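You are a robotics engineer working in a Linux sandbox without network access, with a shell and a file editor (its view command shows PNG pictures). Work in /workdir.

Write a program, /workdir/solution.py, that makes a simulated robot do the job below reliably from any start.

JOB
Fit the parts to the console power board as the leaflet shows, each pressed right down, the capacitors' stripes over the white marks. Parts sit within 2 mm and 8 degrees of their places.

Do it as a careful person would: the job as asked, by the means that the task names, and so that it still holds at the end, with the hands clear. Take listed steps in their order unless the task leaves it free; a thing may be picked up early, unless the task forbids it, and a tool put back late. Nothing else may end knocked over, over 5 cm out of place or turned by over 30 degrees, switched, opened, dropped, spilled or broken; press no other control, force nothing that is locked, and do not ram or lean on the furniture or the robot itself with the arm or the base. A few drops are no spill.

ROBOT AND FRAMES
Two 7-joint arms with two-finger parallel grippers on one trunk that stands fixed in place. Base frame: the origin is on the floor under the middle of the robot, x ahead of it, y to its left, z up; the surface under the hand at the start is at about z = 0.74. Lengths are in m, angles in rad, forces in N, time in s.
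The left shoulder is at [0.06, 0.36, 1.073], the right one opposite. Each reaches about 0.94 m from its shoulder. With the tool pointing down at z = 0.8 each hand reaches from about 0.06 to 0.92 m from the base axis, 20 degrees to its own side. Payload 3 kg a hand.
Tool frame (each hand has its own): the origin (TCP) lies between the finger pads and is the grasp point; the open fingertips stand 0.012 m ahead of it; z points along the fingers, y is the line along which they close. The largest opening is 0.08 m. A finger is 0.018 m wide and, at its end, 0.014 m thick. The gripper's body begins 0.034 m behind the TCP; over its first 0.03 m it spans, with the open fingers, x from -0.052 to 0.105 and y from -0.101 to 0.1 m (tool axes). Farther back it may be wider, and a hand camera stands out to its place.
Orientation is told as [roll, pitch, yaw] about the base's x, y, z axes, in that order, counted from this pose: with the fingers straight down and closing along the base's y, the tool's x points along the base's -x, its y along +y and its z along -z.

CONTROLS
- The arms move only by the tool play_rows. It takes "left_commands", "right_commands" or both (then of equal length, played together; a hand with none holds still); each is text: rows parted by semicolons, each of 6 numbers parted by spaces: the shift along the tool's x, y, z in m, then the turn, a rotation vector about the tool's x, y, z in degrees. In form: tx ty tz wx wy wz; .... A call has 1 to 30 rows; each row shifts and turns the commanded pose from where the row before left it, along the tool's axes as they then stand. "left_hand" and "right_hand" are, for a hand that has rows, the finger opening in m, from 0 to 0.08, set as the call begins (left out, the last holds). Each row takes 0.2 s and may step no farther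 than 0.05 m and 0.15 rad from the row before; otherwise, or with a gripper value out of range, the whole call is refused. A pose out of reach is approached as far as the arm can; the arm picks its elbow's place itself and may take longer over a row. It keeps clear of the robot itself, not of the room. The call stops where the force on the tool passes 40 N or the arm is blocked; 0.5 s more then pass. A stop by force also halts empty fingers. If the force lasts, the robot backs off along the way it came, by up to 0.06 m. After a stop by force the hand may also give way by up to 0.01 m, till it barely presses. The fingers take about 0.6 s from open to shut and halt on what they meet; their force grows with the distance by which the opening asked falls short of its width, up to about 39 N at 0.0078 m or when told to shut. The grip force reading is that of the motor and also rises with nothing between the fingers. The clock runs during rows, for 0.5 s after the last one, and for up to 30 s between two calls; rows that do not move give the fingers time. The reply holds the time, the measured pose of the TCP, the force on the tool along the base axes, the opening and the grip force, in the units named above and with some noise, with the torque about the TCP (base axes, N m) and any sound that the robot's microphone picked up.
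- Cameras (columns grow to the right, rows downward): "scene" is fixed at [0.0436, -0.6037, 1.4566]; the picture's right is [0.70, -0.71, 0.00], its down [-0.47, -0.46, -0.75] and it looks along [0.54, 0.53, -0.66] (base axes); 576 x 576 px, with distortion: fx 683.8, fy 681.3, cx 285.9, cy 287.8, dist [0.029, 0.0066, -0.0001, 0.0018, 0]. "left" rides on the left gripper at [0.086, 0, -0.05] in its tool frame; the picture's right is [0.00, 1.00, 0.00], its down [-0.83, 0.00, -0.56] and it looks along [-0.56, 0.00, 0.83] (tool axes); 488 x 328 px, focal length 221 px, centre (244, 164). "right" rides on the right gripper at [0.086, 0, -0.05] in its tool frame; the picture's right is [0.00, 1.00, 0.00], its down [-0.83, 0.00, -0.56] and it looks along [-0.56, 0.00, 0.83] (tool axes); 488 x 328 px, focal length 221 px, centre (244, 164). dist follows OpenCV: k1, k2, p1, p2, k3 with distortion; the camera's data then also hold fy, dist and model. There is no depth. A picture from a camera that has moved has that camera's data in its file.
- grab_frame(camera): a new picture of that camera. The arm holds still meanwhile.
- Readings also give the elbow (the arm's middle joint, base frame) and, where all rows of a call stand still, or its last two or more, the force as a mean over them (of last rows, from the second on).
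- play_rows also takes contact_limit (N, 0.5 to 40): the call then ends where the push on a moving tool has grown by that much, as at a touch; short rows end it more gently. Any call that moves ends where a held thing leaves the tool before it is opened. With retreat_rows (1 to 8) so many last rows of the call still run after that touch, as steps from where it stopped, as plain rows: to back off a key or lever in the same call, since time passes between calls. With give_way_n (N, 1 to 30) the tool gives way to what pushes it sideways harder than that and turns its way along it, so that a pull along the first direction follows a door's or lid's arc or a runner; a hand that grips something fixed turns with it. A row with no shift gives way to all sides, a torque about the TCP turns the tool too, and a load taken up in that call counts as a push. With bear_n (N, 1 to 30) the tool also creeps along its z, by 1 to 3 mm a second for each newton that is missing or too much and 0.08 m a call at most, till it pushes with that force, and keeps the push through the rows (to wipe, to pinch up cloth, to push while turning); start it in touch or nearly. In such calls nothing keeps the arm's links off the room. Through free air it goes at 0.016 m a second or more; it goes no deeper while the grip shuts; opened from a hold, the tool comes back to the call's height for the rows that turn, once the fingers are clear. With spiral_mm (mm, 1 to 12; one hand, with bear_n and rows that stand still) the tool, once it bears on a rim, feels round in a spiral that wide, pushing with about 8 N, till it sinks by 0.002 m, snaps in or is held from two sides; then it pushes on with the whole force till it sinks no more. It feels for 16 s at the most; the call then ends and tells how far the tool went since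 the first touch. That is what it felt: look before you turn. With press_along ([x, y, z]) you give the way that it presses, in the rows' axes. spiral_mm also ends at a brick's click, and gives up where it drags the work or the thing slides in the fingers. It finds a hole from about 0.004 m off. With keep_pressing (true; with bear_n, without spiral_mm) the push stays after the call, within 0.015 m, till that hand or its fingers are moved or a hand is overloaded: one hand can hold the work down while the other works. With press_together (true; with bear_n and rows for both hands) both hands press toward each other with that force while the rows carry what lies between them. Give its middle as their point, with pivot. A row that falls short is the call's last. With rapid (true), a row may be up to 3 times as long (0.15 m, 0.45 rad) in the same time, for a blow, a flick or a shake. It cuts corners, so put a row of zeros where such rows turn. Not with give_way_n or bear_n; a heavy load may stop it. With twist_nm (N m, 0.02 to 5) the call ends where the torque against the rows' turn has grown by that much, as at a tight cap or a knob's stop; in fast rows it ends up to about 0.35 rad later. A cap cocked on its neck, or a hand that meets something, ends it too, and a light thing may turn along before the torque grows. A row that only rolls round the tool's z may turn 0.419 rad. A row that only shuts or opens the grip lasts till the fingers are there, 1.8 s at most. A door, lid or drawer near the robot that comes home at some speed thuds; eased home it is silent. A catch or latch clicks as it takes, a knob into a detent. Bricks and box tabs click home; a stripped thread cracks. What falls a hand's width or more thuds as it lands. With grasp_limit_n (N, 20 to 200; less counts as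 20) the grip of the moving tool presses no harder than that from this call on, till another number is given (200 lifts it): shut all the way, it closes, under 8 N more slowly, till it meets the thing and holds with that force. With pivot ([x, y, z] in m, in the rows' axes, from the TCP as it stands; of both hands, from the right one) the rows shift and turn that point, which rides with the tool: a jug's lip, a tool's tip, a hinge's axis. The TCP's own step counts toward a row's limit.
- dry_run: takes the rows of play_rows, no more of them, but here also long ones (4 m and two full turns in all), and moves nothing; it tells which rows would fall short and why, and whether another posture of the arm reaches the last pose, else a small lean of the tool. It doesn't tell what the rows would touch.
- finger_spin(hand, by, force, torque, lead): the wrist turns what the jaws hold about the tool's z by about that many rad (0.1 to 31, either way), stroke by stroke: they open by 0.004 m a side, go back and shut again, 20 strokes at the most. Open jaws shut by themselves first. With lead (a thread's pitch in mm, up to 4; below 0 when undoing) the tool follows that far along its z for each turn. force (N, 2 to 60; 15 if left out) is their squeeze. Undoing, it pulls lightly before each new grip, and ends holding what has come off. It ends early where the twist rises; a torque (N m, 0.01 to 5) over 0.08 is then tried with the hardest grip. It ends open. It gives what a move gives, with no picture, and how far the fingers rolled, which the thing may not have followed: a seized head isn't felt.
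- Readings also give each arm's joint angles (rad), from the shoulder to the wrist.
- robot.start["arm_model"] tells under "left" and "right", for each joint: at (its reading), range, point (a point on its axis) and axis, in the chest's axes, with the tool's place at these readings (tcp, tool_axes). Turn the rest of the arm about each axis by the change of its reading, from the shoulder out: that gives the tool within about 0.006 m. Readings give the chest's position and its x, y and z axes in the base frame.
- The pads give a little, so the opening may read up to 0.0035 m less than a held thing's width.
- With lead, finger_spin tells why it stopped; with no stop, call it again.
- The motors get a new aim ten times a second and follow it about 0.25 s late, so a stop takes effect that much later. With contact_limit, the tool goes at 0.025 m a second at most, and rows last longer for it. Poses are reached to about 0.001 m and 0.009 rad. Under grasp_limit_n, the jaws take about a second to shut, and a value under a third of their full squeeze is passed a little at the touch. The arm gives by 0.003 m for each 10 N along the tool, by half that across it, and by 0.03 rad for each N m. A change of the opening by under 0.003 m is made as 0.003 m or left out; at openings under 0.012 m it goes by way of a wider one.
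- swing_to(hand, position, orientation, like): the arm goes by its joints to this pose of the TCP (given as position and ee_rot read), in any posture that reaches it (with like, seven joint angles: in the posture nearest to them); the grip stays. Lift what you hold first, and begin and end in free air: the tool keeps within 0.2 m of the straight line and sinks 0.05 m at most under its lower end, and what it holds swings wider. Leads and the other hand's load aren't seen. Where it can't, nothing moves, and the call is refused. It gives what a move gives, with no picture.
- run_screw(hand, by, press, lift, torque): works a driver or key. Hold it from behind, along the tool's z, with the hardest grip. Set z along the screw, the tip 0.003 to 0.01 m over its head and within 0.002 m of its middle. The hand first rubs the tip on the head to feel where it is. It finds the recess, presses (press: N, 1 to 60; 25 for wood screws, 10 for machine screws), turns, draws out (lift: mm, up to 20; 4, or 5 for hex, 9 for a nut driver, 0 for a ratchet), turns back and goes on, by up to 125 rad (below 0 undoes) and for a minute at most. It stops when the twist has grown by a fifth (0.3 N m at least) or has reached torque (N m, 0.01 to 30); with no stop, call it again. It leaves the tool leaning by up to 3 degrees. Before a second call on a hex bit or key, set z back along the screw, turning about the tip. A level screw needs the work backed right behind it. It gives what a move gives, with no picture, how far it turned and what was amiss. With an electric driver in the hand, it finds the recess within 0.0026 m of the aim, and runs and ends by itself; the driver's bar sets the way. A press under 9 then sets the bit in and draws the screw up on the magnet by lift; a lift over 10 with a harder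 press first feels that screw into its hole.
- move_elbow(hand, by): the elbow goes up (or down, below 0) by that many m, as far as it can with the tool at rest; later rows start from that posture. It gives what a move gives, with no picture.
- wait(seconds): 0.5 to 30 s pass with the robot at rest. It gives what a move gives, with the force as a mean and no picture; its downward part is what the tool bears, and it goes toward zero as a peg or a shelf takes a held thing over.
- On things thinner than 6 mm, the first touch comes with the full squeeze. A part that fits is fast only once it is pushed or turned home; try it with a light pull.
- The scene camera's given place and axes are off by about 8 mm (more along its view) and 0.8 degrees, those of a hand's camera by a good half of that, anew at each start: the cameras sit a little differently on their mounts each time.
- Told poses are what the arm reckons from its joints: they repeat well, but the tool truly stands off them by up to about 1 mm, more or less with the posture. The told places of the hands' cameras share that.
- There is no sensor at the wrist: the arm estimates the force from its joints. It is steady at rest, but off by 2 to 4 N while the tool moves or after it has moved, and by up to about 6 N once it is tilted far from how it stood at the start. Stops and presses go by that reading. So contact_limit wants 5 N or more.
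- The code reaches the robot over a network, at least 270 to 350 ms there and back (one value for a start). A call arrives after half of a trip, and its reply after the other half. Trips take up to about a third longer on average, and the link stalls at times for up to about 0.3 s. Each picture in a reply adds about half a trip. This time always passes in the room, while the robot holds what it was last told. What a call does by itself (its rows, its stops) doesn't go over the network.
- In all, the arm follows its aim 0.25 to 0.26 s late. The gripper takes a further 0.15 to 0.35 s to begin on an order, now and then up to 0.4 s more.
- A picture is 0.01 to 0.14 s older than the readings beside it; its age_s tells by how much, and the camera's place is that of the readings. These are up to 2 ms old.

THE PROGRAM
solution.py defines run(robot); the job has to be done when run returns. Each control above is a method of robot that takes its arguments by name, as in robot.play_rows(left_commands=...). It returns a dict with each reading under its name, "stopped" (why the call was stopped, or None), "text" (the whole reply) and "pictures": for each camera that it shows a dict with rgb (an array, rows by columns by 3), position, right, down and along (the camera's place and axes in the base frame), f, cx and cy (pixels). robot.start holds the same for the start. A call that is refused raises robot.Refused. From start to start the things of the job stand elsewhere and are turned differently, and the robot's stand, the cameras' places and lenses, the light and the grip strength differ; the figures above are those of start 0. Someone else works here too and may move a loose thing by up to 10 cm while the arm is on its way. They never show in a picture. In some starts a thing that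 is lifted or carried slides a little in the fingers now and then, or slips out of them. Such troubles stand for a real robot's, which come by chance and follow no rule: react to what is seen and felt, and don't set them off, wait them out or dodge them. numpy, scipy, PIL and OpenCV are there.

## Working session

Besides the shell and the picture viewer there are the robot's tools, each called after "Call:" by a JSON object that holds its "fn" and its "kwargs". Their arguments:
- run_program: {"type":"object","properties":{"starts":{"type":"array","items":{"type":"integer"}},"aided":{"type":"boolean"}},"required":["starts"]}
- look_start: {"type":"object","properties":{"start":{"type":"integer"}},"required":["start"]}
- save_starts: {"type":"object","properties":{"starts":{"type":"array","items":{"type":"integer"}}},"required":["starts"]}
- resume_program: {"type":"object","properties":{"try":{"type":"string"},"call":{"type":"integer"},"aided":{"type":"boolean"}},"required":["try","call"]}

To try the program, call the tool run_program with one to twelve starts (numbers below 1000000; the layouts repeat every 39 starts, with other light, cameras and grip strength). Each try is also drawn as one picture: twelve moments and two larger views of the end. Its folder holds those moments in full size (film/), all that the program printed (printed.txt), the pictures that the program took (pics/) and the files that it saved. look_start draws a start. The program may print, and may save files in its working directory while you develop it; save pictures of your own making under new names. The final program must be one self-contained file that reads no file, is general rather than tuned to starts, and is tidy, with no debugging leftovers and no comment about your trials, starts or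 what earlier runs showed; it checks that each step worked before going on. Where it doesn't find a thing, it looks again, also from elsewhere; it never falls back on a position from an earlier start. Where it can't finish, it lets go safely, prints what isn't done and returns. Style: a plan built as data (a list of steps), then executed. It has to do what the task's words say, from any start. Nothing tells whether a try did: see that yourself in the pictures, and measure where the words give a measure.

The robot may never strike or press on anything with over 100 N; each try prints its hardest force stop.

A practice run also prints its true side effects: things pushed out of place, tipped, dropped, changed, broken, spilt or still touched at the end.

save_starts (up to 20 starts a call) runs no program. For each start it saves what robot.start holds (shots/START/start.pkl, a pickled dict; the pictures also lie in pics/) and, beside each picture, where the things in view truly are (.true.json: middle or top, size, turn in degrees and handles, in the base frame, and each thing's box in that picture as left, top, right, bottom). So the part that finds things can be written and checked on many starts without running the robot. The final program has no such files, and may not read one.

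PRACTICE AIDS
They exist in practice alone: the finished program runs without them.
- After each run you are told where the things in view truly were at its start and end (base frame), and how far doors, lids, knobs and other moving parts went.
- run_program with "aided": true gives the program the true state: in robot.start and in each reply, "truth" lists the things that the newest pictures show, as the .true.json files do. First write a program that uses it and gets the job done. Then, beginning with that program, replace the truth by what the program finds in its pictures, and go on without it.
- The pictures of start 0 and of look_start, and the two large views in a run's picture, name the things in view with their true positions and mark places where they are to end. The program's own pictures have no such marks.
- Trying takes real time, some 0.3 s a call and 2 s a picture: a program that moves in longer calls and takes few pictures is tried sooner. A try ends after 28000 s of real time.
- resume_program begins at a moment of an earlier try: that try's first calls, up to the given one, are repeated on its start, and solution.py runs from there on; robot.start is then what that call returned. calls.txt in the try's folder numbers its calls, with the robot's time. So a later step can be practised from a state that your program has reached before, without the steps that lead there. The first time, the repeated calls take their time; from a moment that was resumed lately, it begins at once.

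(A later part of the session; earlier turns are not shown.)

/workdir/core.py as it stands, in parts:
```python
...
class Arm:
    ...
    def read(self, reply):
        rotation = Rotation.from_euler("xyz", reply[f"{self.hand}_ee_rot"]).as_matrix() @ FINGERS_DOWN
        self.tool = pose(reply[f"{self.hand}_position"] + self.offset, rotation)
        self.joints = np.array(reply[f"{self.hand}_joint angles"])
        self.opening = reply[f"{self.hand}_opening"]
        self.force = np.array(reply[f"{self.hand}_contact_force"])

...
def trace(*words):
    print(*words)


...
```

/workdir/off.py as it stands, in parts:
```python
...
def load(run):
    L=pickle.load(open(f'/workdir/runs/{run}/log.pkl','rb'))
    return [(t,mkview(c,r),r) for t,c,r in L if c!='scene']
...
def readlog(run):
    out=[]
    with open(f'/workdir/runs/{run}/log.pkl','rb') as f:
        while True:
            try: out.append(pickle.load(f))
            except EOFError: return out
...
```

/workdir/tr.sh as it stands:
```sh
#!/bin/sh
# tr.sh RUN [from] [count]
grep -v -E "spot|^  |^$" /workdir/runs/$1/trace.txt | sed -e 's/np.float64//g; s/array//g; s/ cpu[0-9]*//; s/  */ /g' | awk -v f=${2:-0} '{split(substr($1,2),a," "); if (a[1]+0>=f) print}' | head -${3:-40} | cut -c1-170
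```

```bash
cd /workdir && export OMP_NUM_THREADS=1 OPENBLAS_NUM_THREADS=1; cat > t70.py <<'E'
from off import *
import glob,re,os
rows=[]
for d in sorted(glob.glob('runs/02[0-9]_*')):
    run=os.path.basename(d)
    if not os.path.exists(d+'/log.pkl'): continue
    L=readlog(run)
    tr=open(d+'/trace.txt').read()
    for i,(n,a,r) in enumerate(L):
        if n=='play_rows' and 'spiral_mm' in a and 'time' in r:
            h='left' if 'left_commands' in a else 'right'
            prev=L[i-1][2]
            dt=r['time']-prev.get('time',np.nan)
            t=r['text']
            went=re.search(r'first touch: (\[.*?\])',t); heard=re.search(r'heard.*',t)
            m=re.search(r'\[%d \d+s cpu\d+\]   pressed (\[.*?\])'%i,tr)
            m2=re.search(r'\[%d \d+s cpu\d+\]   pressed again (\[.*?\]) (\[.*?\])'%(i+1),tr)
            f=re.search(r'\[(\d+) \d+s cpu\d+\] FITTED (\w+)',tr[m.end():]) if m else None
            rows.append((run,i,round(dt,1),'snap' in t,m and m.group(1),went and went.group(1),r.get(h+'_mean force'),round((r[h+'_ee_rot'][2]-prev[h+'_ee_rot'][2])*57.3,1),r.get('stopped'),m2 and m2.groups(),m2 and 'snap' in L[i+1][2]['text'],f and (int(f.group(1))-i,f.group(2))))
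print(len(rows), sum(r[3] for r in rows))
print(np.percentile([r[2] for r in rows if r[3]],[10,50,75,90,95,99,100]))
for r in rows:
    if not r[3] or r[2]>9: print(*r)
pickle.dump(rows,open('/tmp/press.pkl','wb'))
E
python3 t70.py | cut -c1-260
```

```text
452 432
[ 3.7   4.3   6.33  8.3   9.14 11.64 14.5 ]
020_start43 437 17.1 False [ 5.17 -3.07 10.18] [0.0052, -0.0029, 0.0008] [-0.63, -1.81, 7.4] 0.9 None None None (23, 'C5')
020_start47 461 17.5 False [-0.3  -3.53  3.21] [-0.0002, -0.0035, -0.0033] [-0.61, 3.17, 7.84] -3.6 None None None (24, 'C5')
020_start47 621 9.0 False [-1.23  0.73  5.15] [-0.0009, 0.0003, -0.0015] [0.56, 1.65, 9.29] -3.0 stopped in row 3 (right hand): it sank and bears again, or is held from two sides; the commanded pose is now the measured one None None (23, 'C6')
020_start49 403 9.8 True [-0.17 -0.24 -0.91] [-0.0009, 0.0004, -0.0078] [-1.24, -0.37, 10.04] 1.9 stopped in row 3 (right hand): it sank and bears again, or is held from two sides; the commanded pose is now the measured one None None (3, 'C5')
020_start49 498 16.5 False [ 0.83 -9.    5.31] [0.0007, -0.009, -0.0015] [-0.3, 0.65, 9.67] -3.4 None None None (23, 'C6')
020_start49 621 11.7 False [-5.01 -0.46  4.48] [-0.005, 0.0001, -0.0032] [1.09, -1.33, 7.23] 2.1 stopped in row 3 (left hand): it sank and bears again, or is held from two sides; the commanded pose is now the measured one None None (23, 'C2')
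020_start57 633 10.4 True [-0.45  0.59 -1.33] [-0.0009, 0.001, -0.0083] [0.49, 0.83, 9.09] 2.2 stopped in row 3 (left hand): it sank and bears again, or is held from two sides; the commanded pose is now the measured one None None (3, 'C2')
020_start59 529 17.4 False [0.93 6.98 5.16] [0.0004, 0.0066, -0.0025] [-1.17, 0.84, 9.11] -2.9 None None None (23, 'C4')
020_start60 291 9.2 True [-1.23 -1.23  0.22] [-0.0017, -0.0013, -0.0055] [0.51, 0.71, 7.87] 0.3 stopped in row 3 (right hand): it sank and bears again, or is held from two sides; the commanded pose is now the measured one None None (3, 'D1')
023_start104 698 13.1 False [-1.56  3.11 -0.39] [-0.0022, 0.003, -0.0073] [-0.47, 0.3, 8.35] 3.6 stopped in row 3 (right hand): it sank and bears again, or is held from two sides; the commanded pose is now the measured one ('[-0.56  3.51 -0.79]', '[-9.7 -7.7 2
023_start106 387 10.0 True [-3.27 -1.03 -0.6 ] [-0.0026, -0.0009, -0.0064] [0.99, -1.05, 9.3] -2.4 stopped in row 3 (left hand): it sank and bears again, or is held from two sides; the commanded pose is now the measured one None None (3, 'C5')
023_start30 513 9.3 True [ 1.89 -0.75 -0.32] [0.0014, -0.0004, -0.0076] [0.73, 0.25, 8.97] -2.1 stopped in row 3 (right hand): it sank and bears again, or is held from two sides; the commanded pose is now the measured one None None (3, 'C6')
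023_start31 444 13.3 True [-0.26  0.64 -4.01] [-0.0003, 0.0004, -0.0103] [-1.2, -0.34, 9.56] -4.2 stopped in row 3 (right hand): it sank and bears again, or is held from two sides; the commanded pose is now the measured one None None (3, 'C5')
023_start31 570 9.1 False [0.39 1.15 4.65] [0.0002, 0.0013, -0.0019] [-0.39, -1.27, 9.87] -2.2 stopped in row 3 (right hand): it sank and bears again, or is held from two sides; the commanded pose is now the measured one ('[ 1.69  1.15 -4.25]', '[-5.5 -5.1 30.
023_start34 286 8.0 False [-2.89  1.23  6.36] [-0.0028, 0.0006, -0.0006] [-1.14, 0.97, 8.65] 0.3 stopped in row 3 (left hand): it sank and bears again, or is held from two sides; the commanded pose is now the measured one None None (77, 'C1')
023_start35 403 14.5 True [ 0.73 -0.9  -1.48] [-0.0004, 0.0, -0.0066] [-2.58, -0.55, 7.62] 2.2 stopped in row 3 (right hand): it sank and bears again, or is held from two sides; the commanded pose is now the measured one None None (3, 'C5')
023_start36 351 7.9 False [-1.91 -5.15  6.73] [-0.0014, -0.0056, 0.0009] [-1.54, 0.25, 7.8] 358.5 stopped in row 3 (right hand): it sank and bears again, or is held from two sides; the commanded pose is now the measured one None None (22, 'T1')
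023_start45 115 10.1 True [ 0.49  0.19 -1.07] [-0.0004, 0.0002, -0.0059] [-1.32, 0.02, 9.21] 0.9 stopped in row 3 (right hand): it sank and bears again, or is held from two sides; the commanded pose is now the measured one None None (3, 'J2')
023_start45 488 9.3 True [ 0.34  0.01 -0.24] [-0.0003, 0.0, -0.0082] [-0.37, -0.22, 8.55] 1.7 stopped in row 3 (right hand): it sank and bears again, or is held from two sides; the commanded pose is now the measured one None None (3, 'C6')
026_start68 93 10.8 True [ 0.21  0.06 -2.72] [-0.0003, -0.0001, -0.0085] [-0.12, 0.0, 7.76] -1.4 stopped in row 3 (right hand): it sank and bears again, or is held from two sides; the commanded pose is now the measured one None None (3, 'C6')
027_start107 423 10.1 True [-1.13  0.62 -3.3 ] [-0.0015, 0.0005, -0.0071] [1.13, -2.71, 10.38] -3.0 stopped in row 3 (right hand): it sank and bears again, or is held from two sides; the commanded pose is now the measured one None None (3, 'C5')
027_start124 469 12.7 True [ 0.07 -1.67  0.23] [-0.0008, -0.0015, -0.0072] [-0.82, -0.11, 8.93] -2.8 stopped in row 3 (right hand): it sank and bears again, or is held from two sides; the commanded pose is now the measured one None None (3, 'C5')
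027_start39 411 9.4 True [-0.05  0.62 -1.27] [-0.0007, 0.0001, -0.0064] [-1.77, 1.01, 8.42] -2.3 stopped in row 3 (left hand): it sank and bears again, or is held from two sides; the commanded pose is now the measured one None None (3, 'C5')
027_start40 506 11.3 True [0.32 0.14 1.15] [0.0001, 0.0002, -0.0083] [0.13, -1.4, 9.23] -4.1 stopped in row 3 (right hand): it sank and bears again, or is held from two sides; the commanded pose is now the measured one None None (3, 'C4')
027_start40 574 9.5 True [-0.33  1.33 -1.07] [-0.0004, 0.001, -0.0062] [0.39, -0.93, 10.73] -1.4 stopped in row 3 (right hand): it sank and bears again, or is held from two sides; the commanded pose is now the measured one None None (3, 'C6')
027_start41 815 10.9 True [ 0.7   1.17 -0.88] [0.0004, 0.0011, -0.0073] [0.44, -0.14, 8.58] -3.7 stopped in row 3 (right hand): it sank and bears again, or is held from two sides; the commanded pose is now the measured one None None (3, 'C2')
027_start44 426 17.5 False [-1.48  1.4   4.99] [-0.0019, 0.0011, -0.0014] [-0.1, -1.14, 8.37] -0.1 None ('[-0.08  2.    3.39]', '[-5.2 -3.9 29. ]') False (24, 'C5')
027_start44 495 11.8 True [-0.28  0.56 -0.1 ] [-0.0009, 0.0013, -0.0076] [0.26, 0.3, 5.91] -3.4 stopped in row 3 (left hand): it sank and bears again, or is held from two sides; the commanded pose is now the measured one None None (3, 'C4')
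027_start44 615 9.2 True [0.19 0.85 0.46] [-0.0011, 0.0001, -0.0064] [0.94, -0.53, 6.75] -0.2 stopped in row 3 (left hand): it sank and bears again, or is held from two sides; the commanded pose is now the measured one None None (3, 'Q1')
027_start44 712 9.0 False [ 1.18 -2.85 -0.94] [0.0007, -0.0027, -0.0056] [-0.87, 0.72, 6.5] -1.3 stopped in row 3 (left hand): it sank and bears again, or is held from two sides; the commanded pose is now the measured one ('[ 1.58 -3.25 -1.24]', '[-5.2  9.2 31
027_start48 292 9.1 True [-0.89 -0.09 -0.79] [-0.0012, 0.0003, -0.0061] [-1.02, 0.44, 7.94] 0.6 stopped in row 3 (left hand): it sank and bears again, or is held from two sides; the commanded pose is now the measured one None None (3, 'D1')
027_start48 414 13.3 True [-0.79  3.56 -1.67] [-0.0004, 0.003, -0.0081] [-0.34, -0.65, 8.67] -4.2 stopped in row 3 (right hand): it sank and bears again, or is held from two sides; the commanded pose is now the measured one None None (3, 'C5')
027_start72 501 17.4 False [2.78 0.04 3.86] [0.0024, 0.0004, -0.0029] [-1.21, 1.26, 8.81] -4.9 None ('[ 7.18 -0.46 -2.14]', '[-3.1 -1.7 29.2]') False None
027_start72 663 13.8 False [  7.44  -7.54 -11.29] [0.0081, -0.0077, -0.0006] [-0.22, 0.14, 7.47] 2.4 None None None None
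027_start72 690 18.6 False [ -1.16   0.04 -11.4 ] [-0.0012, 0.0, -0.0002] [1.01, 2.61, 7.62] 1.3 None ('[ -0.06  -0.36 -14.4 ]', '[-2.5  5.8 30.9]') False None
027_start72 755 18.5 False [  0.42  -0.01 -11.18] [0.0004, -0.0006, -0.0026] [-0.83, 0.28, 6.96] 0.2 None ('[  4.92   3.39 -15.98]', '[ 5.   1.9 30. ]') False None
027_start72 784 18.4 False [ 0.2   0.27 -9.35] [-0.0003, 0.0004, -0.0001] [-0.76, 0.45, 7.07] -0.8 None ('[ 0.6  -0.13 -9.85]', '[-4.4  2.5 29.1]') False None
027_start72 837 18.4 False [-1.15 -0.55 -9.51] [-0.0012, -0.0005, -0.0001] [0.08, -0.15, 6.48] 1.1 None ('[ -0.15   1.35 -11.01]', '[-1.8 -0.9 29.1]') False None
027_start72 905 19.6 False [  2.14   2.29 -10.36] [0.0021, 0.0023, -0.0064] [-0.05, 0.34, 8.85] 0.0 None ('[  3.04   3.49 -12.66]', '[-2.5  1.1 31.4]') False None
027_start72 934 18.4 False [  0.7    1.14 -12.81] [0.0, 0.0007, -0.0013] [-2.34, 0.6, 6.11] -1.2 None ('[  3.3    1.74 -14.81]', '[-3.2  2.9  2.1]') False None
027_start82 472 9.4 True [-0.35 -0.27 -0.39] [-0.0007, -0.0002, -0.0075] [-0.78, 2.2, 11.07] 2.8 stopped in row 3 (right hand): it sank and bears again, or is held from two sides; the commanded pose is now the measured one None None (3, 'C4')
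027_start82 709 9.4 True [ 0.48  0.81 -1.04] [-0.0001, 0.0014, -0.0076] [-2.07, 0.52, 9.46] -3.7 stopped in row 3 (right hand): it sank and bears again, or is held from two sides; the commanded pose is now the measured one None None (3, 'C3')
027_start86 678 10.1 True [-0.6  -1.07 -2.45] [-0.0011, -0.0011, -0.0079] [-1.73, 0.24, 9.61] -3.7 stopped in row 3 (left hand): it sank and bears again, or is held from two sides; the commanded pose is now the measured one None None (3, 'C2')
```

```bash
cd /workdir && export OMP_NUM_THREADS=1 OPENBLAS_NUM_THREADS=1; cat > t71.py <<'E'
from off import *
def show(run,calls,names):
    L=readlog(run)
    for i in calls:
        r=L[i][2]; out=[]
        for t in r.get('truth') or []:
            if any(n in t.get('name','') for n in names):
                out.append(t)
        print(i,L[i][0],[ {k:(np.round(np.array(v)*1e3,1).tolist() if k in('middle','top','size') else v) for k,v in t.items() if k!='box'} for t in out])
show('027_start72',[497,500,501,502,503,504],['board','small'])
E
python3 t71.py | cut -c1-900; cat mkx.py xb.py
```

```text
497 grab_frame [{'name': 'small capacitor', 'centre': [0.579, 0.245, 0.756], 'size': [16.0, 16.0, 32.0], 'yaw': 1.0, 'tilt': 90, 'foot_top_z': [0.746, 0.766]}, {'name': 'small capacitor', 'centre': [0.517, -0.058, 0.775], 'size': [16.0, 16.0, 32.0], 'yaw': -90.0, 'tilt': 0, 'foot_top_z': [0.759, 0.791]}, {'name': 'small capacitor', 'centre': [0.549, -0.058, 0.811], 'size': [16.0, 16.0, 32.0], 'yaw': -87.0, 'tilt': 0, 'foot_top_z': [0.795, 0.827]}, {'name': 'console power board', 'centre': [0.515, 0.01, 0.757], 'size': [238.0, 138.0, 18.0], 'yaw': -90.0, 'tilt': 0, 'foot_top_z': [0.748, 0.766]}]
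500 play_rows [{'name': 'small capacitor', 'centre': [0.579, 0.245, 0.756], 'size': [16.0, 16.0, 32.0], 'yaw': 1.0, 'tilt': 90, 'foot_top_z': [0.746, 0.766]}, {'name': 'small capacitor', 'centre': [0.517, -0.058, 0.775], 'size': [16.0, 16.0, 32.0], 'yaw': -90.0, 'tilt': 0, 'foot_top_z': [0.759, 0.791]}, {'name': 'small capacitor', 'centre': [0.551, -0.058, 0.784], 'size': [16.0, 16.0, 32.0], 'yaw': -87.0, 'tilt': 0, 'foot_top_z': [0.768, 0.8]}, {'name': 'console power board', 'centre': [0.515, 0.01, 0.757], 'size': [238.0, 138.0, 18.0], 'yaw': -90.0, 'tilt': 0, 'foot_top_z': [0.748, 0.766]}]
501 play_rows [{'name': 'small capacitor', 'centre': [0.579, 0.245, 0.756], 'size': [16.0, 16.0, 32.0], 'yaw': 1.0, 'tilt': 90, 'foot_top_z': [0.746, 0.766]}, {'name': 'small capacitor', 'centre': [0.517, -0.058, 0.775], 'size': [16.0, 16.0, 32.0], 'yaw': -90.0, 'tilt': 0, 'foot_top_z': [0.759, 0.791]}, {'name': 'small capacitor', 'centre': [0.553, -0.058, 0.781], 'size': [16.0, 16.0, 32.0], 'yaw': -87.0, 'tilt': 4, 'foot_top_z': [0.764, 0.798]}, {'name': 'console power board', 'centre': [0.515, 0.01, 0.757], 'size': [238.0, 138.0, 18.0], 'yaw': -90.0, 'tilt': 0, 'foot_top_z': [0.748, 0.766]}]
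502 play_rows [{'name': 'small capacitor', 'centre': [0.579, 0.245, 0.756], 'size': [16.0, 16.0, 32.0], 'yaw': 1.0, 'tilt': 90, 'foot_top_z': [0.746, 0.766]}, {'name': 'small capacitor', 'centre': [0.517, -0.058, 0.775], 'size': [16.0, 16.0, 32.0], 'yaw': -90.0, 'tilt': 0, 'foot_top_z': [0.759, 0.791]}, {'name': 'small capacitor', 'centre': [0.555, -0.058, 0.777], 'size': [16.0, 16.0, 32.0], 'yaw': -88.0, 'tilt': 16, 'foot_top_z': [0.76, 0.795]}, {'name': 'console power board', 'centre': [0.515, 0.01, 0.757], 'size': [238.0, 138.0, 18.0], 'yaw': -90.0, 'tilt': 0, 'foot_top_z': [0.748, 0.766]}]
503 play_rows [{'name': 'small capacitor', 'centre': [0.579, 0.245, 0.756], 'size': [16.0, 16.0, 32.0], 'yaw': 1.0, 'tilt': 90, 'foot_top_z': [0.746, 0.766]}, {'name': 'small capacitor', 'centre': [0.514, -0.056, 0.794], 'size': [16.0, 16.0, 32.0], 'yaw': -91.0, 'tilt': 6, 'foot_top_z': [0.777, 0.811]}, {'name': 'small capacitor', 'centre': [0.552, -0.058, 0.797], 'size': [16.0, 16.0, 32.0], 'yaw': -88.0, 'tilt': 15, 'foot_top_z': [0.779, 0.815]}, {'name': 'console power board', 'centre': [0.513, 0.009, 0.769], 'size': [238.0, 138.0, 18.0], 'yaw': -91.0, 'tilt': 6, 'foot_top_z': [0.748, 0.791]}]
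504 play_rows [{'name': 'small capacitor', 'centre': [0.579, 0.245, 0.756], 'size': [16.0, 16.0, 32.0], 'yaw': 1.0, 'tilt': 90, 'foot_top_z': [0.746, 0.766]}, {'name': 'small capacitor', 'centre': [0.517, -0.057, 0.839], 'size': [16.0, 16.0, 32.0], 'yaw': -92.0, 'tilt': 19, 'foot_top_z': [0.821, 0.858]}, {'name': 'small capacitor', 'centre': [0.554, -0.059, 0.848], 'size': [16.0, 16.0, 32.0], 'yaw': -90.0, 'tilt': 7, 'foot_top_z': [0.831, 0.865]}, {'name': 'console power board', 'centre': [0.52, 0.002, 0.802], 'size': [238.0, 138.0, 18.0], 'yaw': -92.0, 'tilt': 19, 'foot_top_z': [0.748, 0.856]}]
# mkx.py RUN CALL BODY.py -> xr.py: a resume experiment; BODY defines experiment(fitter)
import sys,base64
from off import *
run,call=sys.argv[1],int(sys.argv[2])
L=readlog(run); K=[k for k in kept(run) if k[1]<=call]
start={k:v for k,v in L[0][2].items() if k not in('truth','text')}
start['pictures']={c:{k:v for k,v in p.items() if k!='rgb'} for c,p in start['pictures'].items()}
arms={}
for tag,c,V,th in K:
    if tag in('review','footprint','seated','hover'):
        for v in V:
            r=[r for n,a,r in L[:v.call] if 'left_position' in r][-1]
            arms[v.hand]=dict(eye=inverse(v.tool)@v.camera,offset=v.tool[:3,3]-r[v.hand+'_position'],card=v.card)
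B=[th['bench'] for t,c,V,th in K if 'bench' in th][-1]
bench={**vars(B),'loose':[dict(vars(p)) for p in B.loose]}
blob=base64.b64encode(pickle.dumps((start,arms,bench))).decode()
open('xr.py','w').write(f'''

{open(sys.argv[3]).read()}

def _run(robot):
    import base64
    start, arms, bench = _pickle.loads(base64.b64decode("{blob}"))
    now, robot.start = robot.start, start
    fitter = Fitter(robot)
    fitter.bench = Bench(bench["board"])
    vars(fitter.bench).update(bench, loose=[Part(**p) for p in bench["loose"]])
    for arm in fitter.arms:
        vars(arm).update(arms[arm.hand])
        _state["cards"][arm.hand] = arm.card
        arm.read(robot.wait(seconds=0.5))
        arm.aim = arm.tool
    fitter.errand = fitter.arms[0], fitter.arms[0].tool
    experiment(fitter)
''')
def experiment(fitter):
    place = next(p for s, *ps in PLAN for p in ps if p not in fitter.bench.fitted)
    fitter.fit(place)
    fitter.stand_clear()
```

```bash
cd /workdir && export OMP_NUM_THREADS=1 OPENBLAS_NUM_THREADS=1; cat > t71.py <<'E'
from off import *
rows=pickle.load(open('/tmp/press.pkl','rb'))
cache={}
for row in rows:
    run,i=row[:2]
    if row[3] or (run=='027_start72' and i>501): continue
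    L=cache.setdefault(run,readlog(run)) if run not in cache else cache[run]
    h='left' if 'left_commands' in L[i][1] else 'right'
    print(run,i,row[2],row[4],row[5])
    for j in range(i-1,i+3):
        r=L[j][2]
        if 'truth' not in r or h+'_position' not in r: continue
        p=np.array(r[h+'_position'])
        T=[t for t in r['truth'] if 'centre' in t and 'board' not in t['name'] and t['size'][0]<0.1]
        t=min(T,key=lambda t:np.linalg.norm(np.array(t['centre'])-p+[0,0,0.01]))
        b=[t for t in r['truth'] if 'power board' in t['name']][0]
        print('   ',j,'tool',np.round(p*1e3,1),t['name'][:9],np.round(np.array(t['centre'])*1e3).astype(int),t['yaw'],'tilt',t['tilt'],'| board',np.round(np.array(b['centre'])*1e3).astype(int),b['yaw'],b['tilt'])
E
python3 t71.py | cut -c1-200
```

```text
020_start43 437 17.1 [ 5.17 -3.07 10.18] [0.0052, -0.0029, 0.0008]
    436 tool [ 467.2 -159.4  796.7] small cap [ 468 -159  781] -87.0 tilt 3 | board [466 -91 757] -90.0 0
    437 tool [ 472.3 -162.3  797.5] small cap [ 473 -162  782] -86.0 tilt 2 | board [466 -90 757] -90.0 0
    438 tool [ 471.  -162.8  830.7] small cap [ 471 -163  815] -86.0 tilt 2 | board [466 -90 757] -90.0 0
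020_start47 461 17.5 [-0.3  -3.53  3.21] [-0.0002, -0.0035, -0.0033]
    460 tool [ 467.4 -108.5  798. ] small cap [ 468 -109  784] -84.0 tilt 2 | board [465 -41 757] -90.0 0
    461 tool [ 467.1 -112.1  793.2] small cap [ 468 -114  782] -84.0 tilt 9 | board [465 -41 757] -90.0 0
    462 tool [ 465.7 -113.   826.6] small cap [ 466 -115  815] -83.0 tilt 9 | board [465 -41 757] -90.0 0
020_start47 621 9.0 [-1.23  0.73  5.15] [-0.0009, 0.0003, -0.0015]
    620 tool [ 432.8 -108.1  801.7] small cap [ 432 -109  785] -86.0 tilt 0 | board [465 -41 757] -90.0 0
    621 tool [ 431.9 -107.4  798.3] small cap [ 432 -109  782] -85.0 tilt 4 | board [465 -41 757] -90.0 0
    622 tool [ 431.9 -107.6  832.3] small cap [ 432 -109  816] -85.0 tilt 4 | board [465 -41 757] -90.0 0
020_start49 498 16.5 [ 0.83 -9.    5.31] [0.0007, -0.009, -0.0015]
    497 tool [632.4 -57.3 801.9] small cap [633 -58 784] -87.0 tilt 0 | board [665  10 757] -90.0 0
    498 tool [633.7 -66.  798.6] small cap [634 -67 782] -84.0 tilt 2 | board [665  10 757] -90.0 0
    499 tool [631.4 -65.5 831.3] small cap [631 -67 815] -84.0 tilt 2 | board [665  10 757] -90.0 0
020_start49 621 11.7 [-5.01 -0.46  4.48] [-0.005, 0.0001, -0.0032]
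    620 tool [632.7  63.9 805.7] large cap [632  64 789] -94.0 tilt 1 | board [665  10 757] -90.0 0
    621 tool [628.2  63.5 801.4] large cap [629  64 785] -89.0 tilt 7 | board [665  10 757] -90.0 0
    622 tool [628.   64.  836.4] large cap [629  64 820] -89.0 tilt 7 | board [665  10 757] -90.0 0
020_start59 529 17.4 [0.93 6.98 5.16] [0.0004, 0.0066, -0.0025]
    528 tool [ 651.6 -106.8  797.4] small cap [ 651 -107  783] -85.0 tilt 0 | board [615 -40 757] -90.0 0
    529 tool [ 652.1 -100.2  794.5] small cap [ 652 -101  782] -84.0 tilt 0 | board [615 -40 757] -90.0 0
    530 tool [ 652.5 -100.1  827.7] small cap [ 652 -101  815] -84.0 tilt 0 | board [615 -40 757] -90.0 0
023_start104 698 13.1 [-1.56  3.11 -0.39] [-0.0022, 0.003, -0.0073]
    697 tool [630.8  65.3 803.8] large cap [631  65 790] -95.0 tilt 1 | board [665  11 757] -90.0 0
    698 tool [629.   68.1 795.2] large cap [630  67 782] -90.0 tilt 7 | board [665  11 757] -90.0 0
    699 tool [630.   68.5 794.8] large cap [631  67 781] -90.0 tilt 6 | board [665  11 757] -90.0 0
023_start31 570 9.1 [0.39 1.15 4.65] [0.0002, 0.0013, -0.0019]
    569 tool [ 533.9 -158.   798.8] small cap [ 533 -157  784] -88.0 tilt 1 | board [566 -90 757] -90.0 0
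    570 tool [ 534.5 -156.8  794.4] small cap [ 534 -157  782] -88.0 tilt 2 | board [566 -90 757] -90.0 0
    571 tool [ 535.8 -156.8  785.5] small cap [ 534 -157  775] -88.0 tilt 4 | board [566 -90 757] -90.0 0
    572 tool [ 535.9 -157.   785.8] small cap [ 534 -157  775] -90.0 tilt 2 | board [566 -90 757] -90.0 0
023_start34 286 8.0 [-2.89  1.23  6.36] [-0.0028, 0.0006, -0.0006]
    285 tool [605.3 104.1 793.6] film capa [605 101 782] 91.0 tilt 71 | board [565  10 757] -90.0 0
    286 tool [602.6 104.6 791.5] film capa [603 102 780] 95.0 tilt 73 | board [564  10 757] -90.0 0
    287 tool [602.7 104.3 826.8] film capa [603 102 816] 95.0 tilt 73 | board [564  10 757] -90.0 0
023_start36 351 7.9 [-1.91 -5.15  6.73] [-0.0014, -0.0056, 0.0009]
    350 tool [561.4 -67.  792.9] transform [562 -67 784] -90.0 tilt 1 | board [565 -40 757] -90.0 0
    351 tool [559.4 -71.7 791.8] transform [560 -71 783] -92.0 tilt 0 | board [565 -40 757] -90.0 0
    352 tool [559.5 -71.8 827.2] transform [560 -71 819] -92.0 tilt 0 | board [565 -40 757] -90.0 0
027_start44 426 17.5 [-1.48  1.4   4.99] [-0.0019, 0.0011, -0.0014]
    425 tool [467.7 -57.7 802.3] small cap [467 -58 785] -84.0 tilt 1 | board [465  11 757] -90.0 0
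    426 tool [465.9 -56.7 799. ] small cap [465 -57 782] -83.0 tilt 1 | board [465  11 757] -90.0 0
    427 tool [467.3 -56.1 797.4] small cap [467 -56 781] -83.0 tilt 2 | board [465  11 757] -90.0 0
    428 tool [467.2 -56.8 822. ] small cap [467 -57 805] -83.0 tilt 2 | board [465  11 757] -90.0 0
027_start44 712 9.0 [ 1.18 -2.85 -0.94] [0.0007, -0.0027, -0.0056]
    711 tool [429.6  26.  806.3] large cap [431  25 791] -88.0 tilt 2 | board [464  10 757] -90.0 0
    712 tool [430.5  23.1 796.4] large cap [431  23 782] -90.0 tilt 8 | board [464  10 757] -90.0 0
    713 tool [430.9  22.7 796.1] large cap [431  23 782] -90.0 tilt 8 | board [464  10 757] -90.0 0
027_start72 501 17.4 [2.78 0.04 3.86] [0.0024, 0.0004, -0.0029]
    500 tool [551.4 -57.9 799.4] small cap [551 -58 784] -87.0 tilt 0 | board [515  10 757] -90.0 0
    501 tool [554.2 -57.7 794.5] small cap [553 -58 781] -87.0 tilt 4 | board [515  10 757] -90.0 0
    502 tool [558.6 -58.2 788.5] small cap [555 -58 777] -88.0 tilt 16 | board [515  10 757] -90.0 0
    503 tool [555.3 -58.4 808.3] small cap [552 -58 797] -88.0 tilt 15 | board [513   9 769] -91.0 6
```

```bash
cd /workdir && export OMP_NUM_THREADS=1 OPENBLAS_NUM_THREADS=1; ./tr.sh 023_start104 697 22 | grep -v mark; echo; ./tr.sh 027_start44 711 26 | grep -v mark; echo; ./tr.sh 023_start31 569 12| grep -v mark; cat > t72.py <<'E'
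from off import *
def show(run,a,b):
    L=readlog(run); h='left' if 'left_commands' in L[a][1] else 'right'; p0=np.array(L[a][2][h+'_position'])
    for j in range(a-1,b):
        r=L[j][2]
        if 'truth' not in r or h+'_position' not in r: continue
        p=np.array(r[h+'_position'])
        T=[t for t in r['truth'] if 'centre' in t and 'board' not in t['name'] and t['size'][0]<0.1]
        if not T: continue
        t=min(T,key=lambda t:np.linalg.norm(np.array(t['centre'])-p0+[0,0,0.01]))
        b=[t for t in r['truth'] if 'power board' in t['name']]
        b=b and b[0]
        print('   ',j,'tool',np.round(p*1e3,1),r[h+'_contact_force'],round(r[h+'_opening']*1e3,1),t['name'][:9],np.round(np.array(t['centre'])*1e3).astype(int),t['yaw'],'tilt',t['tilt'],'| board',b and (np.round(np.array(b['centre'])*1e3).astype(int),b['yaw'],b['tilt']),'snap' in r['text'])
if __name__=='__main__':
    show(sys.argv[1],int(sys.argv[2]),int(sys.argv[3]))
E
python3 t72.py 023_start104 698 706;  python3 t72.py 027_start44 712 720; python3 t72.py 023_start31 570 575
```

```text
[697 1378s] settle [ 0.17 -0.89 0.29 -0. 0.17 0.12] [ 0.15 0.36 0.29 -0. -0.51 -0.28]
[697 1378s] above [0.24 0.31 8.21]
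[698 1391s] reply: stopped in row 3 (right hand): it sank and bears again, or is held from two sides; the commanded pose is now t ['the right tool went since the first to
[698 1391s] pressed [-1.56 3.11 -0.39] [ 0.7 1.1 -0.4]
[699 1395s] pressed again [-0.56 3.51 -0.79] [-9.7 -7.7 29.2]
[700 1395s] slide 3.6 [-1.4 -0.19 -1.04] [ 0.23 -3.27 2.79] 0.37
[701 1399s] reply: None ['heard: snap']
[702 1401s] TROUBLE the right arm fell short of its goal
[709 1413s] spin 522 322 177 had 0 now 201
[709 1413s] ends 522 260 had 0 now 262
[709 1413s] review large capacitor [ 609.22 -208.52 759.44] [-0.86 -0.51 -0.01] 210 0.27 False 201
[709 1413s] fetch C3 0.9 right (([-8.41, -3.21, 7.5 ]), ([ 0.93, 0.36, -0. ]), (0.65), (0.036))
[712 1420s] hover [ 0.26 -0.25 -0.06] 0.4 287 0.38
[714 1423s] settle [ 0.52 -1.24 -0.52 0.04 -0.03 -0.16] [ 0.02 -0.1 0.19 0.04 -0.03 -0.16]
[715 1425s] close in [-0.45 -0.58 -0.17]
[716 1426s] settle [-0.45 -0.58 -0.17 0.04 -0.03 -0.16] [ 0.25 -0.01 -0.36 0.04 -0.03 -0.16]
[717 1428s] grip 20.5 of 22.0
[718 1430s] draw out [ 0.2 0.7 -1.9] -0.1 4.5
[719 1432s] meet [185. 40. 100.]
[727 1444s] spin 519 475 106 had 201 now 124
[727 1444s] ends 519 252 had 262 now 347
[727 1444s] measure [ 5.04 -0.39 0.57] [ 1.63 -0.59 -1.22] 259 0.44

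[711 1475s] above [0.28 0.05 8.96]
[712 1484s] reply: stopped in row 3 (left hand): it sank and bears again, or is held from two sides; the commanded pose is now th ['the left tool went since the first tou
[712 1484s] pressed [ 1.18 -2.85 -0.94] [ 1. 0.9 -0.7]
[713 1488s] pressed again [ 1.58 -3.25 -1.24] [-5.2 9.2 31.6]
[714 1488s] slide 5.7 [-2.12 0.12 -1.09] [ 0.15 -5.77 4.33] 0.31
[715 1491s] TROUBLE the left arm fell short of its goal
[715 1491s] inspect [185. 40. 120.] 4
[724 1509s] spin 443 439 179 had 93 now 84
[724 1509s] ends 443 243 had 251 now 280
[724 1509s] measure [ 1.56 -9.97 -3.47] [ 0.12 0.1 -2.2 ] 181 0.39
[730 1528s] slide 0.6 [-1.6 -0.01 0.75] [-0.88 3.61 5.09] 0.3
[730 1528s] board moved [ 0.25 -3.05 0.02] 1
[733 1533s] settle [ 0.24 -0.73 0.13 -0.16 0.02 -0.33] [ 0.1 0.99 -0.06 0.25 -0.33 0.22]
[734 1534s] settle [ 0.1 0.99 -0.06 0.25 -0.33 0.22] [ 0.02 -0.65 0.19 -0.27 0.01 0.29]
[734 1534s] above [0.52 0.38 8.3 ]
[735 1539s] reply: stopped in row 3 (left hand): it sank and bears again, or is held from two sides; the commanded pose is now th ['the left tool went since the first tou
[735 1539s] pressed [-0.68 0.38 0.2 ] [ 0.1 -0.6 -1.9]
[738 1544s] FITTED C3
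[742 1555s] end

[569 1108s] settle [ 0.21 0.05 -0.45 -0.4 0.12 -0.3 ] [ 0.21 -0.05 -0.55 0. -0.28 0.15]
[569 1108s] above [-0.21 -0.05 9.05]
[570 1117s] reply: stopped in row 3 (right hand): it sank and bears again, or is held from two sides; the commanded pose is now t ['the right tool went since the first to
[570 1117s] pressed [0.39 1.15 4.65] [ 0.8 -0.6 1.9]
[571 1120s] reply: None ['heard: snap']
[571 1120s] pressed again [ 1.69 1.15 -4.25] [-5.5 -5.1 30.7]
[573 1125s] TROUBLE the right arm fell short of its goal
[583 1147s] spin 720 -92 179 had 0 now 812
[583 1147s] ends 720 691 had 0 now 28
[583 1147s] review transistor heat sink [ 416.74 -155.9 754.68] [0. 1. 0.] 372 0.32 False 812
[583 1147s] fetch Q1 0.6 left (([ 0. , 10.5, 6.5]), ([-0., -1., -0.]), (0.97), (0.049999999999999996))
[587 1163s] hover [ 0.26 0.03 -0.08] 0.2 532 0.51
    697 tool [630.8  65.3 803.8] [-1.1, 1.0, -0.4] 21.1 large cap [631  65 790] -95.0 tilt 1 | board (array([665,  11, 757]), -90.0, 0) False
    698 tool [629.   68.1 795.2] [0.7, 1.1, -0.4] 21.1 large cap [630  67 782] -90.0 tilt 7 | board (array([665,  11, 757]), -90.0, 0) False
    699 tool [630.   68.5 794.8] [-9.7, -7.7, 29.2] 21.1 large cap [631  67 781] -90.0 tilt 6 | board (array([665,  11, 757]), -90.0, 0) False
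    701 tool [630.   68.3 794.7] [-0.5, 0.8, -0.8] 32.2 large cap [631  65 781] -90.0 tilt 3 | board (array([665,  11, 757]), -90.0, 0) True
    702 tool [629.3  68.5 823.3] [-0.6, 2.7, -1.7] 32.2 large cap [631  65 781] -90.0 tilt 3 | board (array([665,  11, 757]), -90.0, 0) False
    703 tool [629.  69. 873.] [-0.7, 0.1, -1.7] 32.2 large cap [631  65 781] -90.0 tilt 3 | board (array([665,  11, 757]), -90.0, 0) False
    705 tool [ 618.  -202.   821.3] [-1.2, 1.1, -0.6] 79.8 large cap [631  65 781] -90.0 tilt 3 | board (array([665,  11, 757]), -90.0, 0) False
    711 tool [429.6  26.  806.3] [-0.3, -0.1, -2.5] 21.1 large cap [431  25 791] -88.0 tilt 2 | board (array([464,  10, 757]), -90.0, 0) False
    712 tool [430.5  23.1 796.4] [1.0, 0.9, -0.7] 21.1 large cap [431  23 782] -90.0 tilt 8 | board (array([464,  10, 757]), -90.0, 0) False
    713 tool [430.9  22.7 796.1] [-5.2, 9.2, 31.6] 21.1 large cap [431  23 782] -90.0 tilt 8 | board (array([464,  10, 757]), -90.0, 0) False
    715 tool [430.9  22.9 820.6] [1.8, -0.6, -1.6] 21.1 large cap [431  23 806] -90.0 tilt 8 | board (array([460,  10, 757]), -89.0, 0) False
    717 tool [ 463.9 -159.6  880.5] [-0.7, 0.9, -1.3] 21.1 large cap [425  64 781] -89.0 tilt 1 | board (array([460,  10, 757]), -89.0, 0) False
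    718 tool [ 464.2 -158.7  880.4] [-0.3, 0.2, -0.5] 21.1 large cap [425  64 781] -89.0 tilt 1 | board (array([460,  10, 757]), -89.0, 0) False
    569 tool [ 533.9 -158.   798.8] [-0.5, -0.3, 2.0] 15.1 small cap [ 533 -157  784] -88.0 tilt 1 | board (array([566, -90, 757]), -90.0, 0) False
    570 tool [ 534.5 -156.8  794.4] [0.8, -0.6, 1.9] 15.0 small cap [ 534 -157  782] -88.0 tilt 2 | board (array([566, -90, 757]), -90.0, 0) False
    571 tool [ 535.8 -156.8  785.5] [-5.5, -5.1, 30.7] 15.1 small cap [ 534 -157  775] -88.0 tilt 4 | board (array([566, -90, 757]), -90.0, 0) True
    572 tool [ 535.9 -157.   785.8] [0.9, 0.7, 0.3] 26.2 small cap [ 534 -157  775] -90.0 tilt 2 | board (array([566, -90, 757]), -90.0, 0) False
    573 tool [ 534.2 -155.2  818.5] [-0.2, 0.2, -0.7] 26.2 small cap [ 534 -157  775] -90.0 tilt 2 | board (array([566, -90, 757]), -90.0, 0) False
```

```bash
cd /workdir && export OMP_NUM_THREADS=1 OPENBLAS_NUM_THREADS=1; cat > t73.py <<'E'
from off import *
import collections
rows=pickle.load(open('/tmp/press.pkl','rb'))
out=[]; last=None
for row in rows:
    run,i=row[:2]
    if (run=='027_start72' and i>501): continue
    if run!=last: L=readlog(run); last=run
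    h='left' if 'left_commands' in L[i][1] else 'right'
    r=L[i-1][2]; r2=L[i][2]
    if 'truth' not in r or h+'_position' not in r: continue
    p=np.array(r[h+'_position'])
    def near(r):
        T=[t for t in r['truth'] if 'centre' in t and 'board' not in t['name'] and t['size'][0]<0.1]
        return min(T,key=lambda t:np.linalg.norm(np.array(t['centre'])-p+[0,0,0.01]))
    t,t2=near(r),near(r2)
    b=[t for t in r['truth'] if 'power board' in t['name']][0]
    out.append((t['name'],h,round(r[h+'_ee_rot'][2]*57.3),(t['yaw']-b['yaw']+90)%180-90,t['tilt'],row[2],row[3],np.array(t['centre'])-t2['centre'],run,i))
pickle.dump(out,open('/tmp/press2.pkl','wb'))
G=collections.defaultdict(list)
for o in out: G[o[0],o[1]].append(o)
for k,v in sorted(G.items()):
    y=np.array([o[3] for o in v]); dt=np.array([o[5] for o in v]); d=np.array([o[7] for o in v if o[6]])*1e3
    print(k,len(v),'yaw mean %.1f sd %.1f'%(y.mean(),y.std()),'tilt %.1f'%np.median([o[4] for o in v]),'dt med %.1f mean %.1f'%(np.median(dt),dt.mean()),'fail',sum(not o[6] for o in v),'dxy',d[:,:2].mean(0),d[:,:2].std(0))
for name in('small capacitor','large capacitor'):
    v=[o for o in out if o[0]==name]
    for a in range(-7,8):
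        w=[o for o in v if o[3]==a]
        if w: print(name,a,len(w),'dt %.1f'%np.mean([o[5] for o in w]),'fail',sum(not o[6] for o in w), collections.Counter(o[2]//10*10 for o in w).most_common(4))
E
python3 t73.py
```

```text
('bridge rectifier', 'left') 8 yaw mean -0.1 sd 0.3 tilt 0.0 dt med 5.3 mean 5.8 fail 0 dxy [ 0.13 -0.25] [0.6  0.43]
('bridge rectifier', 'right') 27 yaw mean -0.1 sd 0.3 tilt 0.0 dt med 5.4 mean 5.6 fail 0 dxy [0.  0.3] [0.54 0.66]
('copper choke', 'left') 12 yaw mean 0.1 sd 0.3 tilt 0.0 dt med 4.0 mean 4.0 fail 0 dxy [0.17 0.08] [0.69 1.19]
('copper choke', 'right') 22 yaw mean 0.0 sd 0.0 tilt 1.0 dt med 3.9 mean 4.3 fail 0 dxy [0.14 0.09] [0.46 0.42]
('disc varistor', 'left') 35 yaw mean -0.0 sd 0.2 tilt 0.0 dt med 4.2 mean 4.4 fail 0 dxy [ 0.06 -0.17] [0.53 0.61]
('film capacitor', 'left') 32 yaw mean -0.1 sd 0.3 tilt 1.0 dt med 4.0 mean 4.5 fail 1 dxy [-0.26 -0.16] [0.62 0.63]
('film capacitor', 'right') 4 yaw mean 0.0 sd 0.7 tilt 0.5 dt med 4.5 mean 4.5 fail 0 dxy [ 0.5 -0. ] [0.5  0.71]
('large capacitor', 'left') 33 yaw mean -0.6 sd 2.1 tilt 1.0 dt med 6.2 mean 6.5 fail 2 dxy [-0.29  0.61] [0.85 0.79]
('large capacitor', 'right') 29 yaw mean 0.1 sd 1.9 tilt 1.0 dt med 6.9 mean 6.7 fail 1 dxy [-0.18 -0.29] [0.8  1.06]
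('mains connector', 'left') 20 yaw mean -0.1 sd 0.2 tilt 1.0 dt med 3.9 mean 4.7 fail 0 dxy [-0.05 -0.15] [0.8  0.73]
('mains connector', 'right') 15 yaw mean 0.0 sd 0.0 tilt 1.0 dt med 4.0 mean 4.4 fail 0 dxy [0.13 0.07] [0.5  0.44]
('output connector', 'left') 19 yaw mean -0.1 sd 0.3 tilt 1.0 dt med 4.1 mean 4.7 fail 0 dxy [-0.05  0.16] [0.83 0.74]
('output connector', 'right') 17 yaw mean -0.1 sd 0.3 tilt 1.0 dt med 4.9 mean 5.1 fail 0 dxy [0.41 0.12] [0.97 0.47]
('small capacitor', 'left') 24 yaw mean 0.0 sd 1.4 tilt 1.0 dt med 5.1 mean 5.9 fail 0 dxy [-0.13  0.33] [0.93 0.75]
('small capacitor', 'right') 81 yaw mean 0.7 sd 2.2 tilt 1.0 dt med 6.3 mean 7.4 fail 8 dxy [-0.21 -0.07] [0.84 0.82]
('transformer', 'left') 9 yaw mean 0.1 sd 0.3 tilt 1.0 dt med 3.9 mean 4.2 fail 0 dxy [0. 0.] [0.47 0.67]
('transformer', 'right') 26 yaw mean -0.1 sd 0.3 tilt 1.0 dt med 3.9 mean 4.7 fail 1 dxy [0.08 0.24] [0.56 0.59]
('transistor heat sink', 'left') 10 yaw mean -0.2 sd 0.4 tilt 1.5 dt med 4.0 mean 5.2 fail 0 dxy [-1.  -0.2] [0.45 0.4 ]
('transistor heat sink', 'right') 20 yaw mean -0.1 sd 0.3 tilt 2.0 dt med 4.1 mean 4.5 fail 0 dxy [-1.55 -0.25] [1.24 0.7 ]
small capacitor -5 1 dt 9.3 fail 0 [(0, 1)]
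small capacitor -3 5 dt 6.5 fail 0 [(-80, 1), (60, 1), (0, 1), (-50, 1)]
small capacitor -2 6 dt 6.3 fail 0 [(30, 2), (-20, 2), (120, 1), (-80, 1)]
small capacitor -1 18 dt 6.3 fail 0 [(-20, 3), (10, 3), (30, 3), (-60, 3)]
small capacitor 0 29 dt 4.4 fail 0 [(10, 6), (-60, 3), (120, 3), (-30, 2)]
small capacitor 1 16 dt 6.2 fail 0 [(40, 3), (-20, 3), (10, 3), (30, 2)]
small capacitor 2 13 dt 7.9 fail 1 [(30, 3), (60, 3), (10, 2), (-120, 1)]
small capacitor 3 7 dt 12.4 fail 3 [(-80, 1), (40, 1), (30, 1), (10, 1)]
small capacitor 4 5 dt 11.0 fail 1 [(100, 2), (40, 1), (10, 1), (60, 1)]
small capacitor 5 3 dt 13.2 fail 1 [(70, 1), (0, 1), (100, 1)]
small capacitor 6 2 dt 17.5 fail 2 [(90, 1), (130, 1)]
large capacitor -5 1 dt 13.1 fail 1 [(-60, 1)]
large capacitor -4 3 dt 8.7 fail 1 [(-20, 2), (-30, 1)]
large capacitor -3 5 dt 7.3 fail 0 [(-90, 2), (-50, 1), (-60, 1), (130, 1)]
large capacitor -2 8 dt 6.4 fail 0 [(10, 2), (0, 2), (-20, 1), (-80, 1)]
large capacitor -1 10 dt 6.6 fail 0 [(-90, 2), (-80, 2), (-50, 2), (10, 1)]
large capacitor 0 15 dt 4.4 fail 0 [(-80, 2), (-60, 2), (-30, 2), (30, 2)]
large capacitor 1 6 dt 6.9 fail 0 [(100, 3), (130, 1), (-90, 1), (-50, 1)]
large capacitor 2 7 dt 7.1 fail 1 [(100, 3), (90, 1), (-90, 1), (130, 1)]
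large capacitor 3 5 dt 7.9 fail 0 [(-90, 2), (-30, 1), (70, 1), (-80, 1)]
large capacitor 4 2 dt 10.2 fail 0 [(0, 1), (70, 1)]
```

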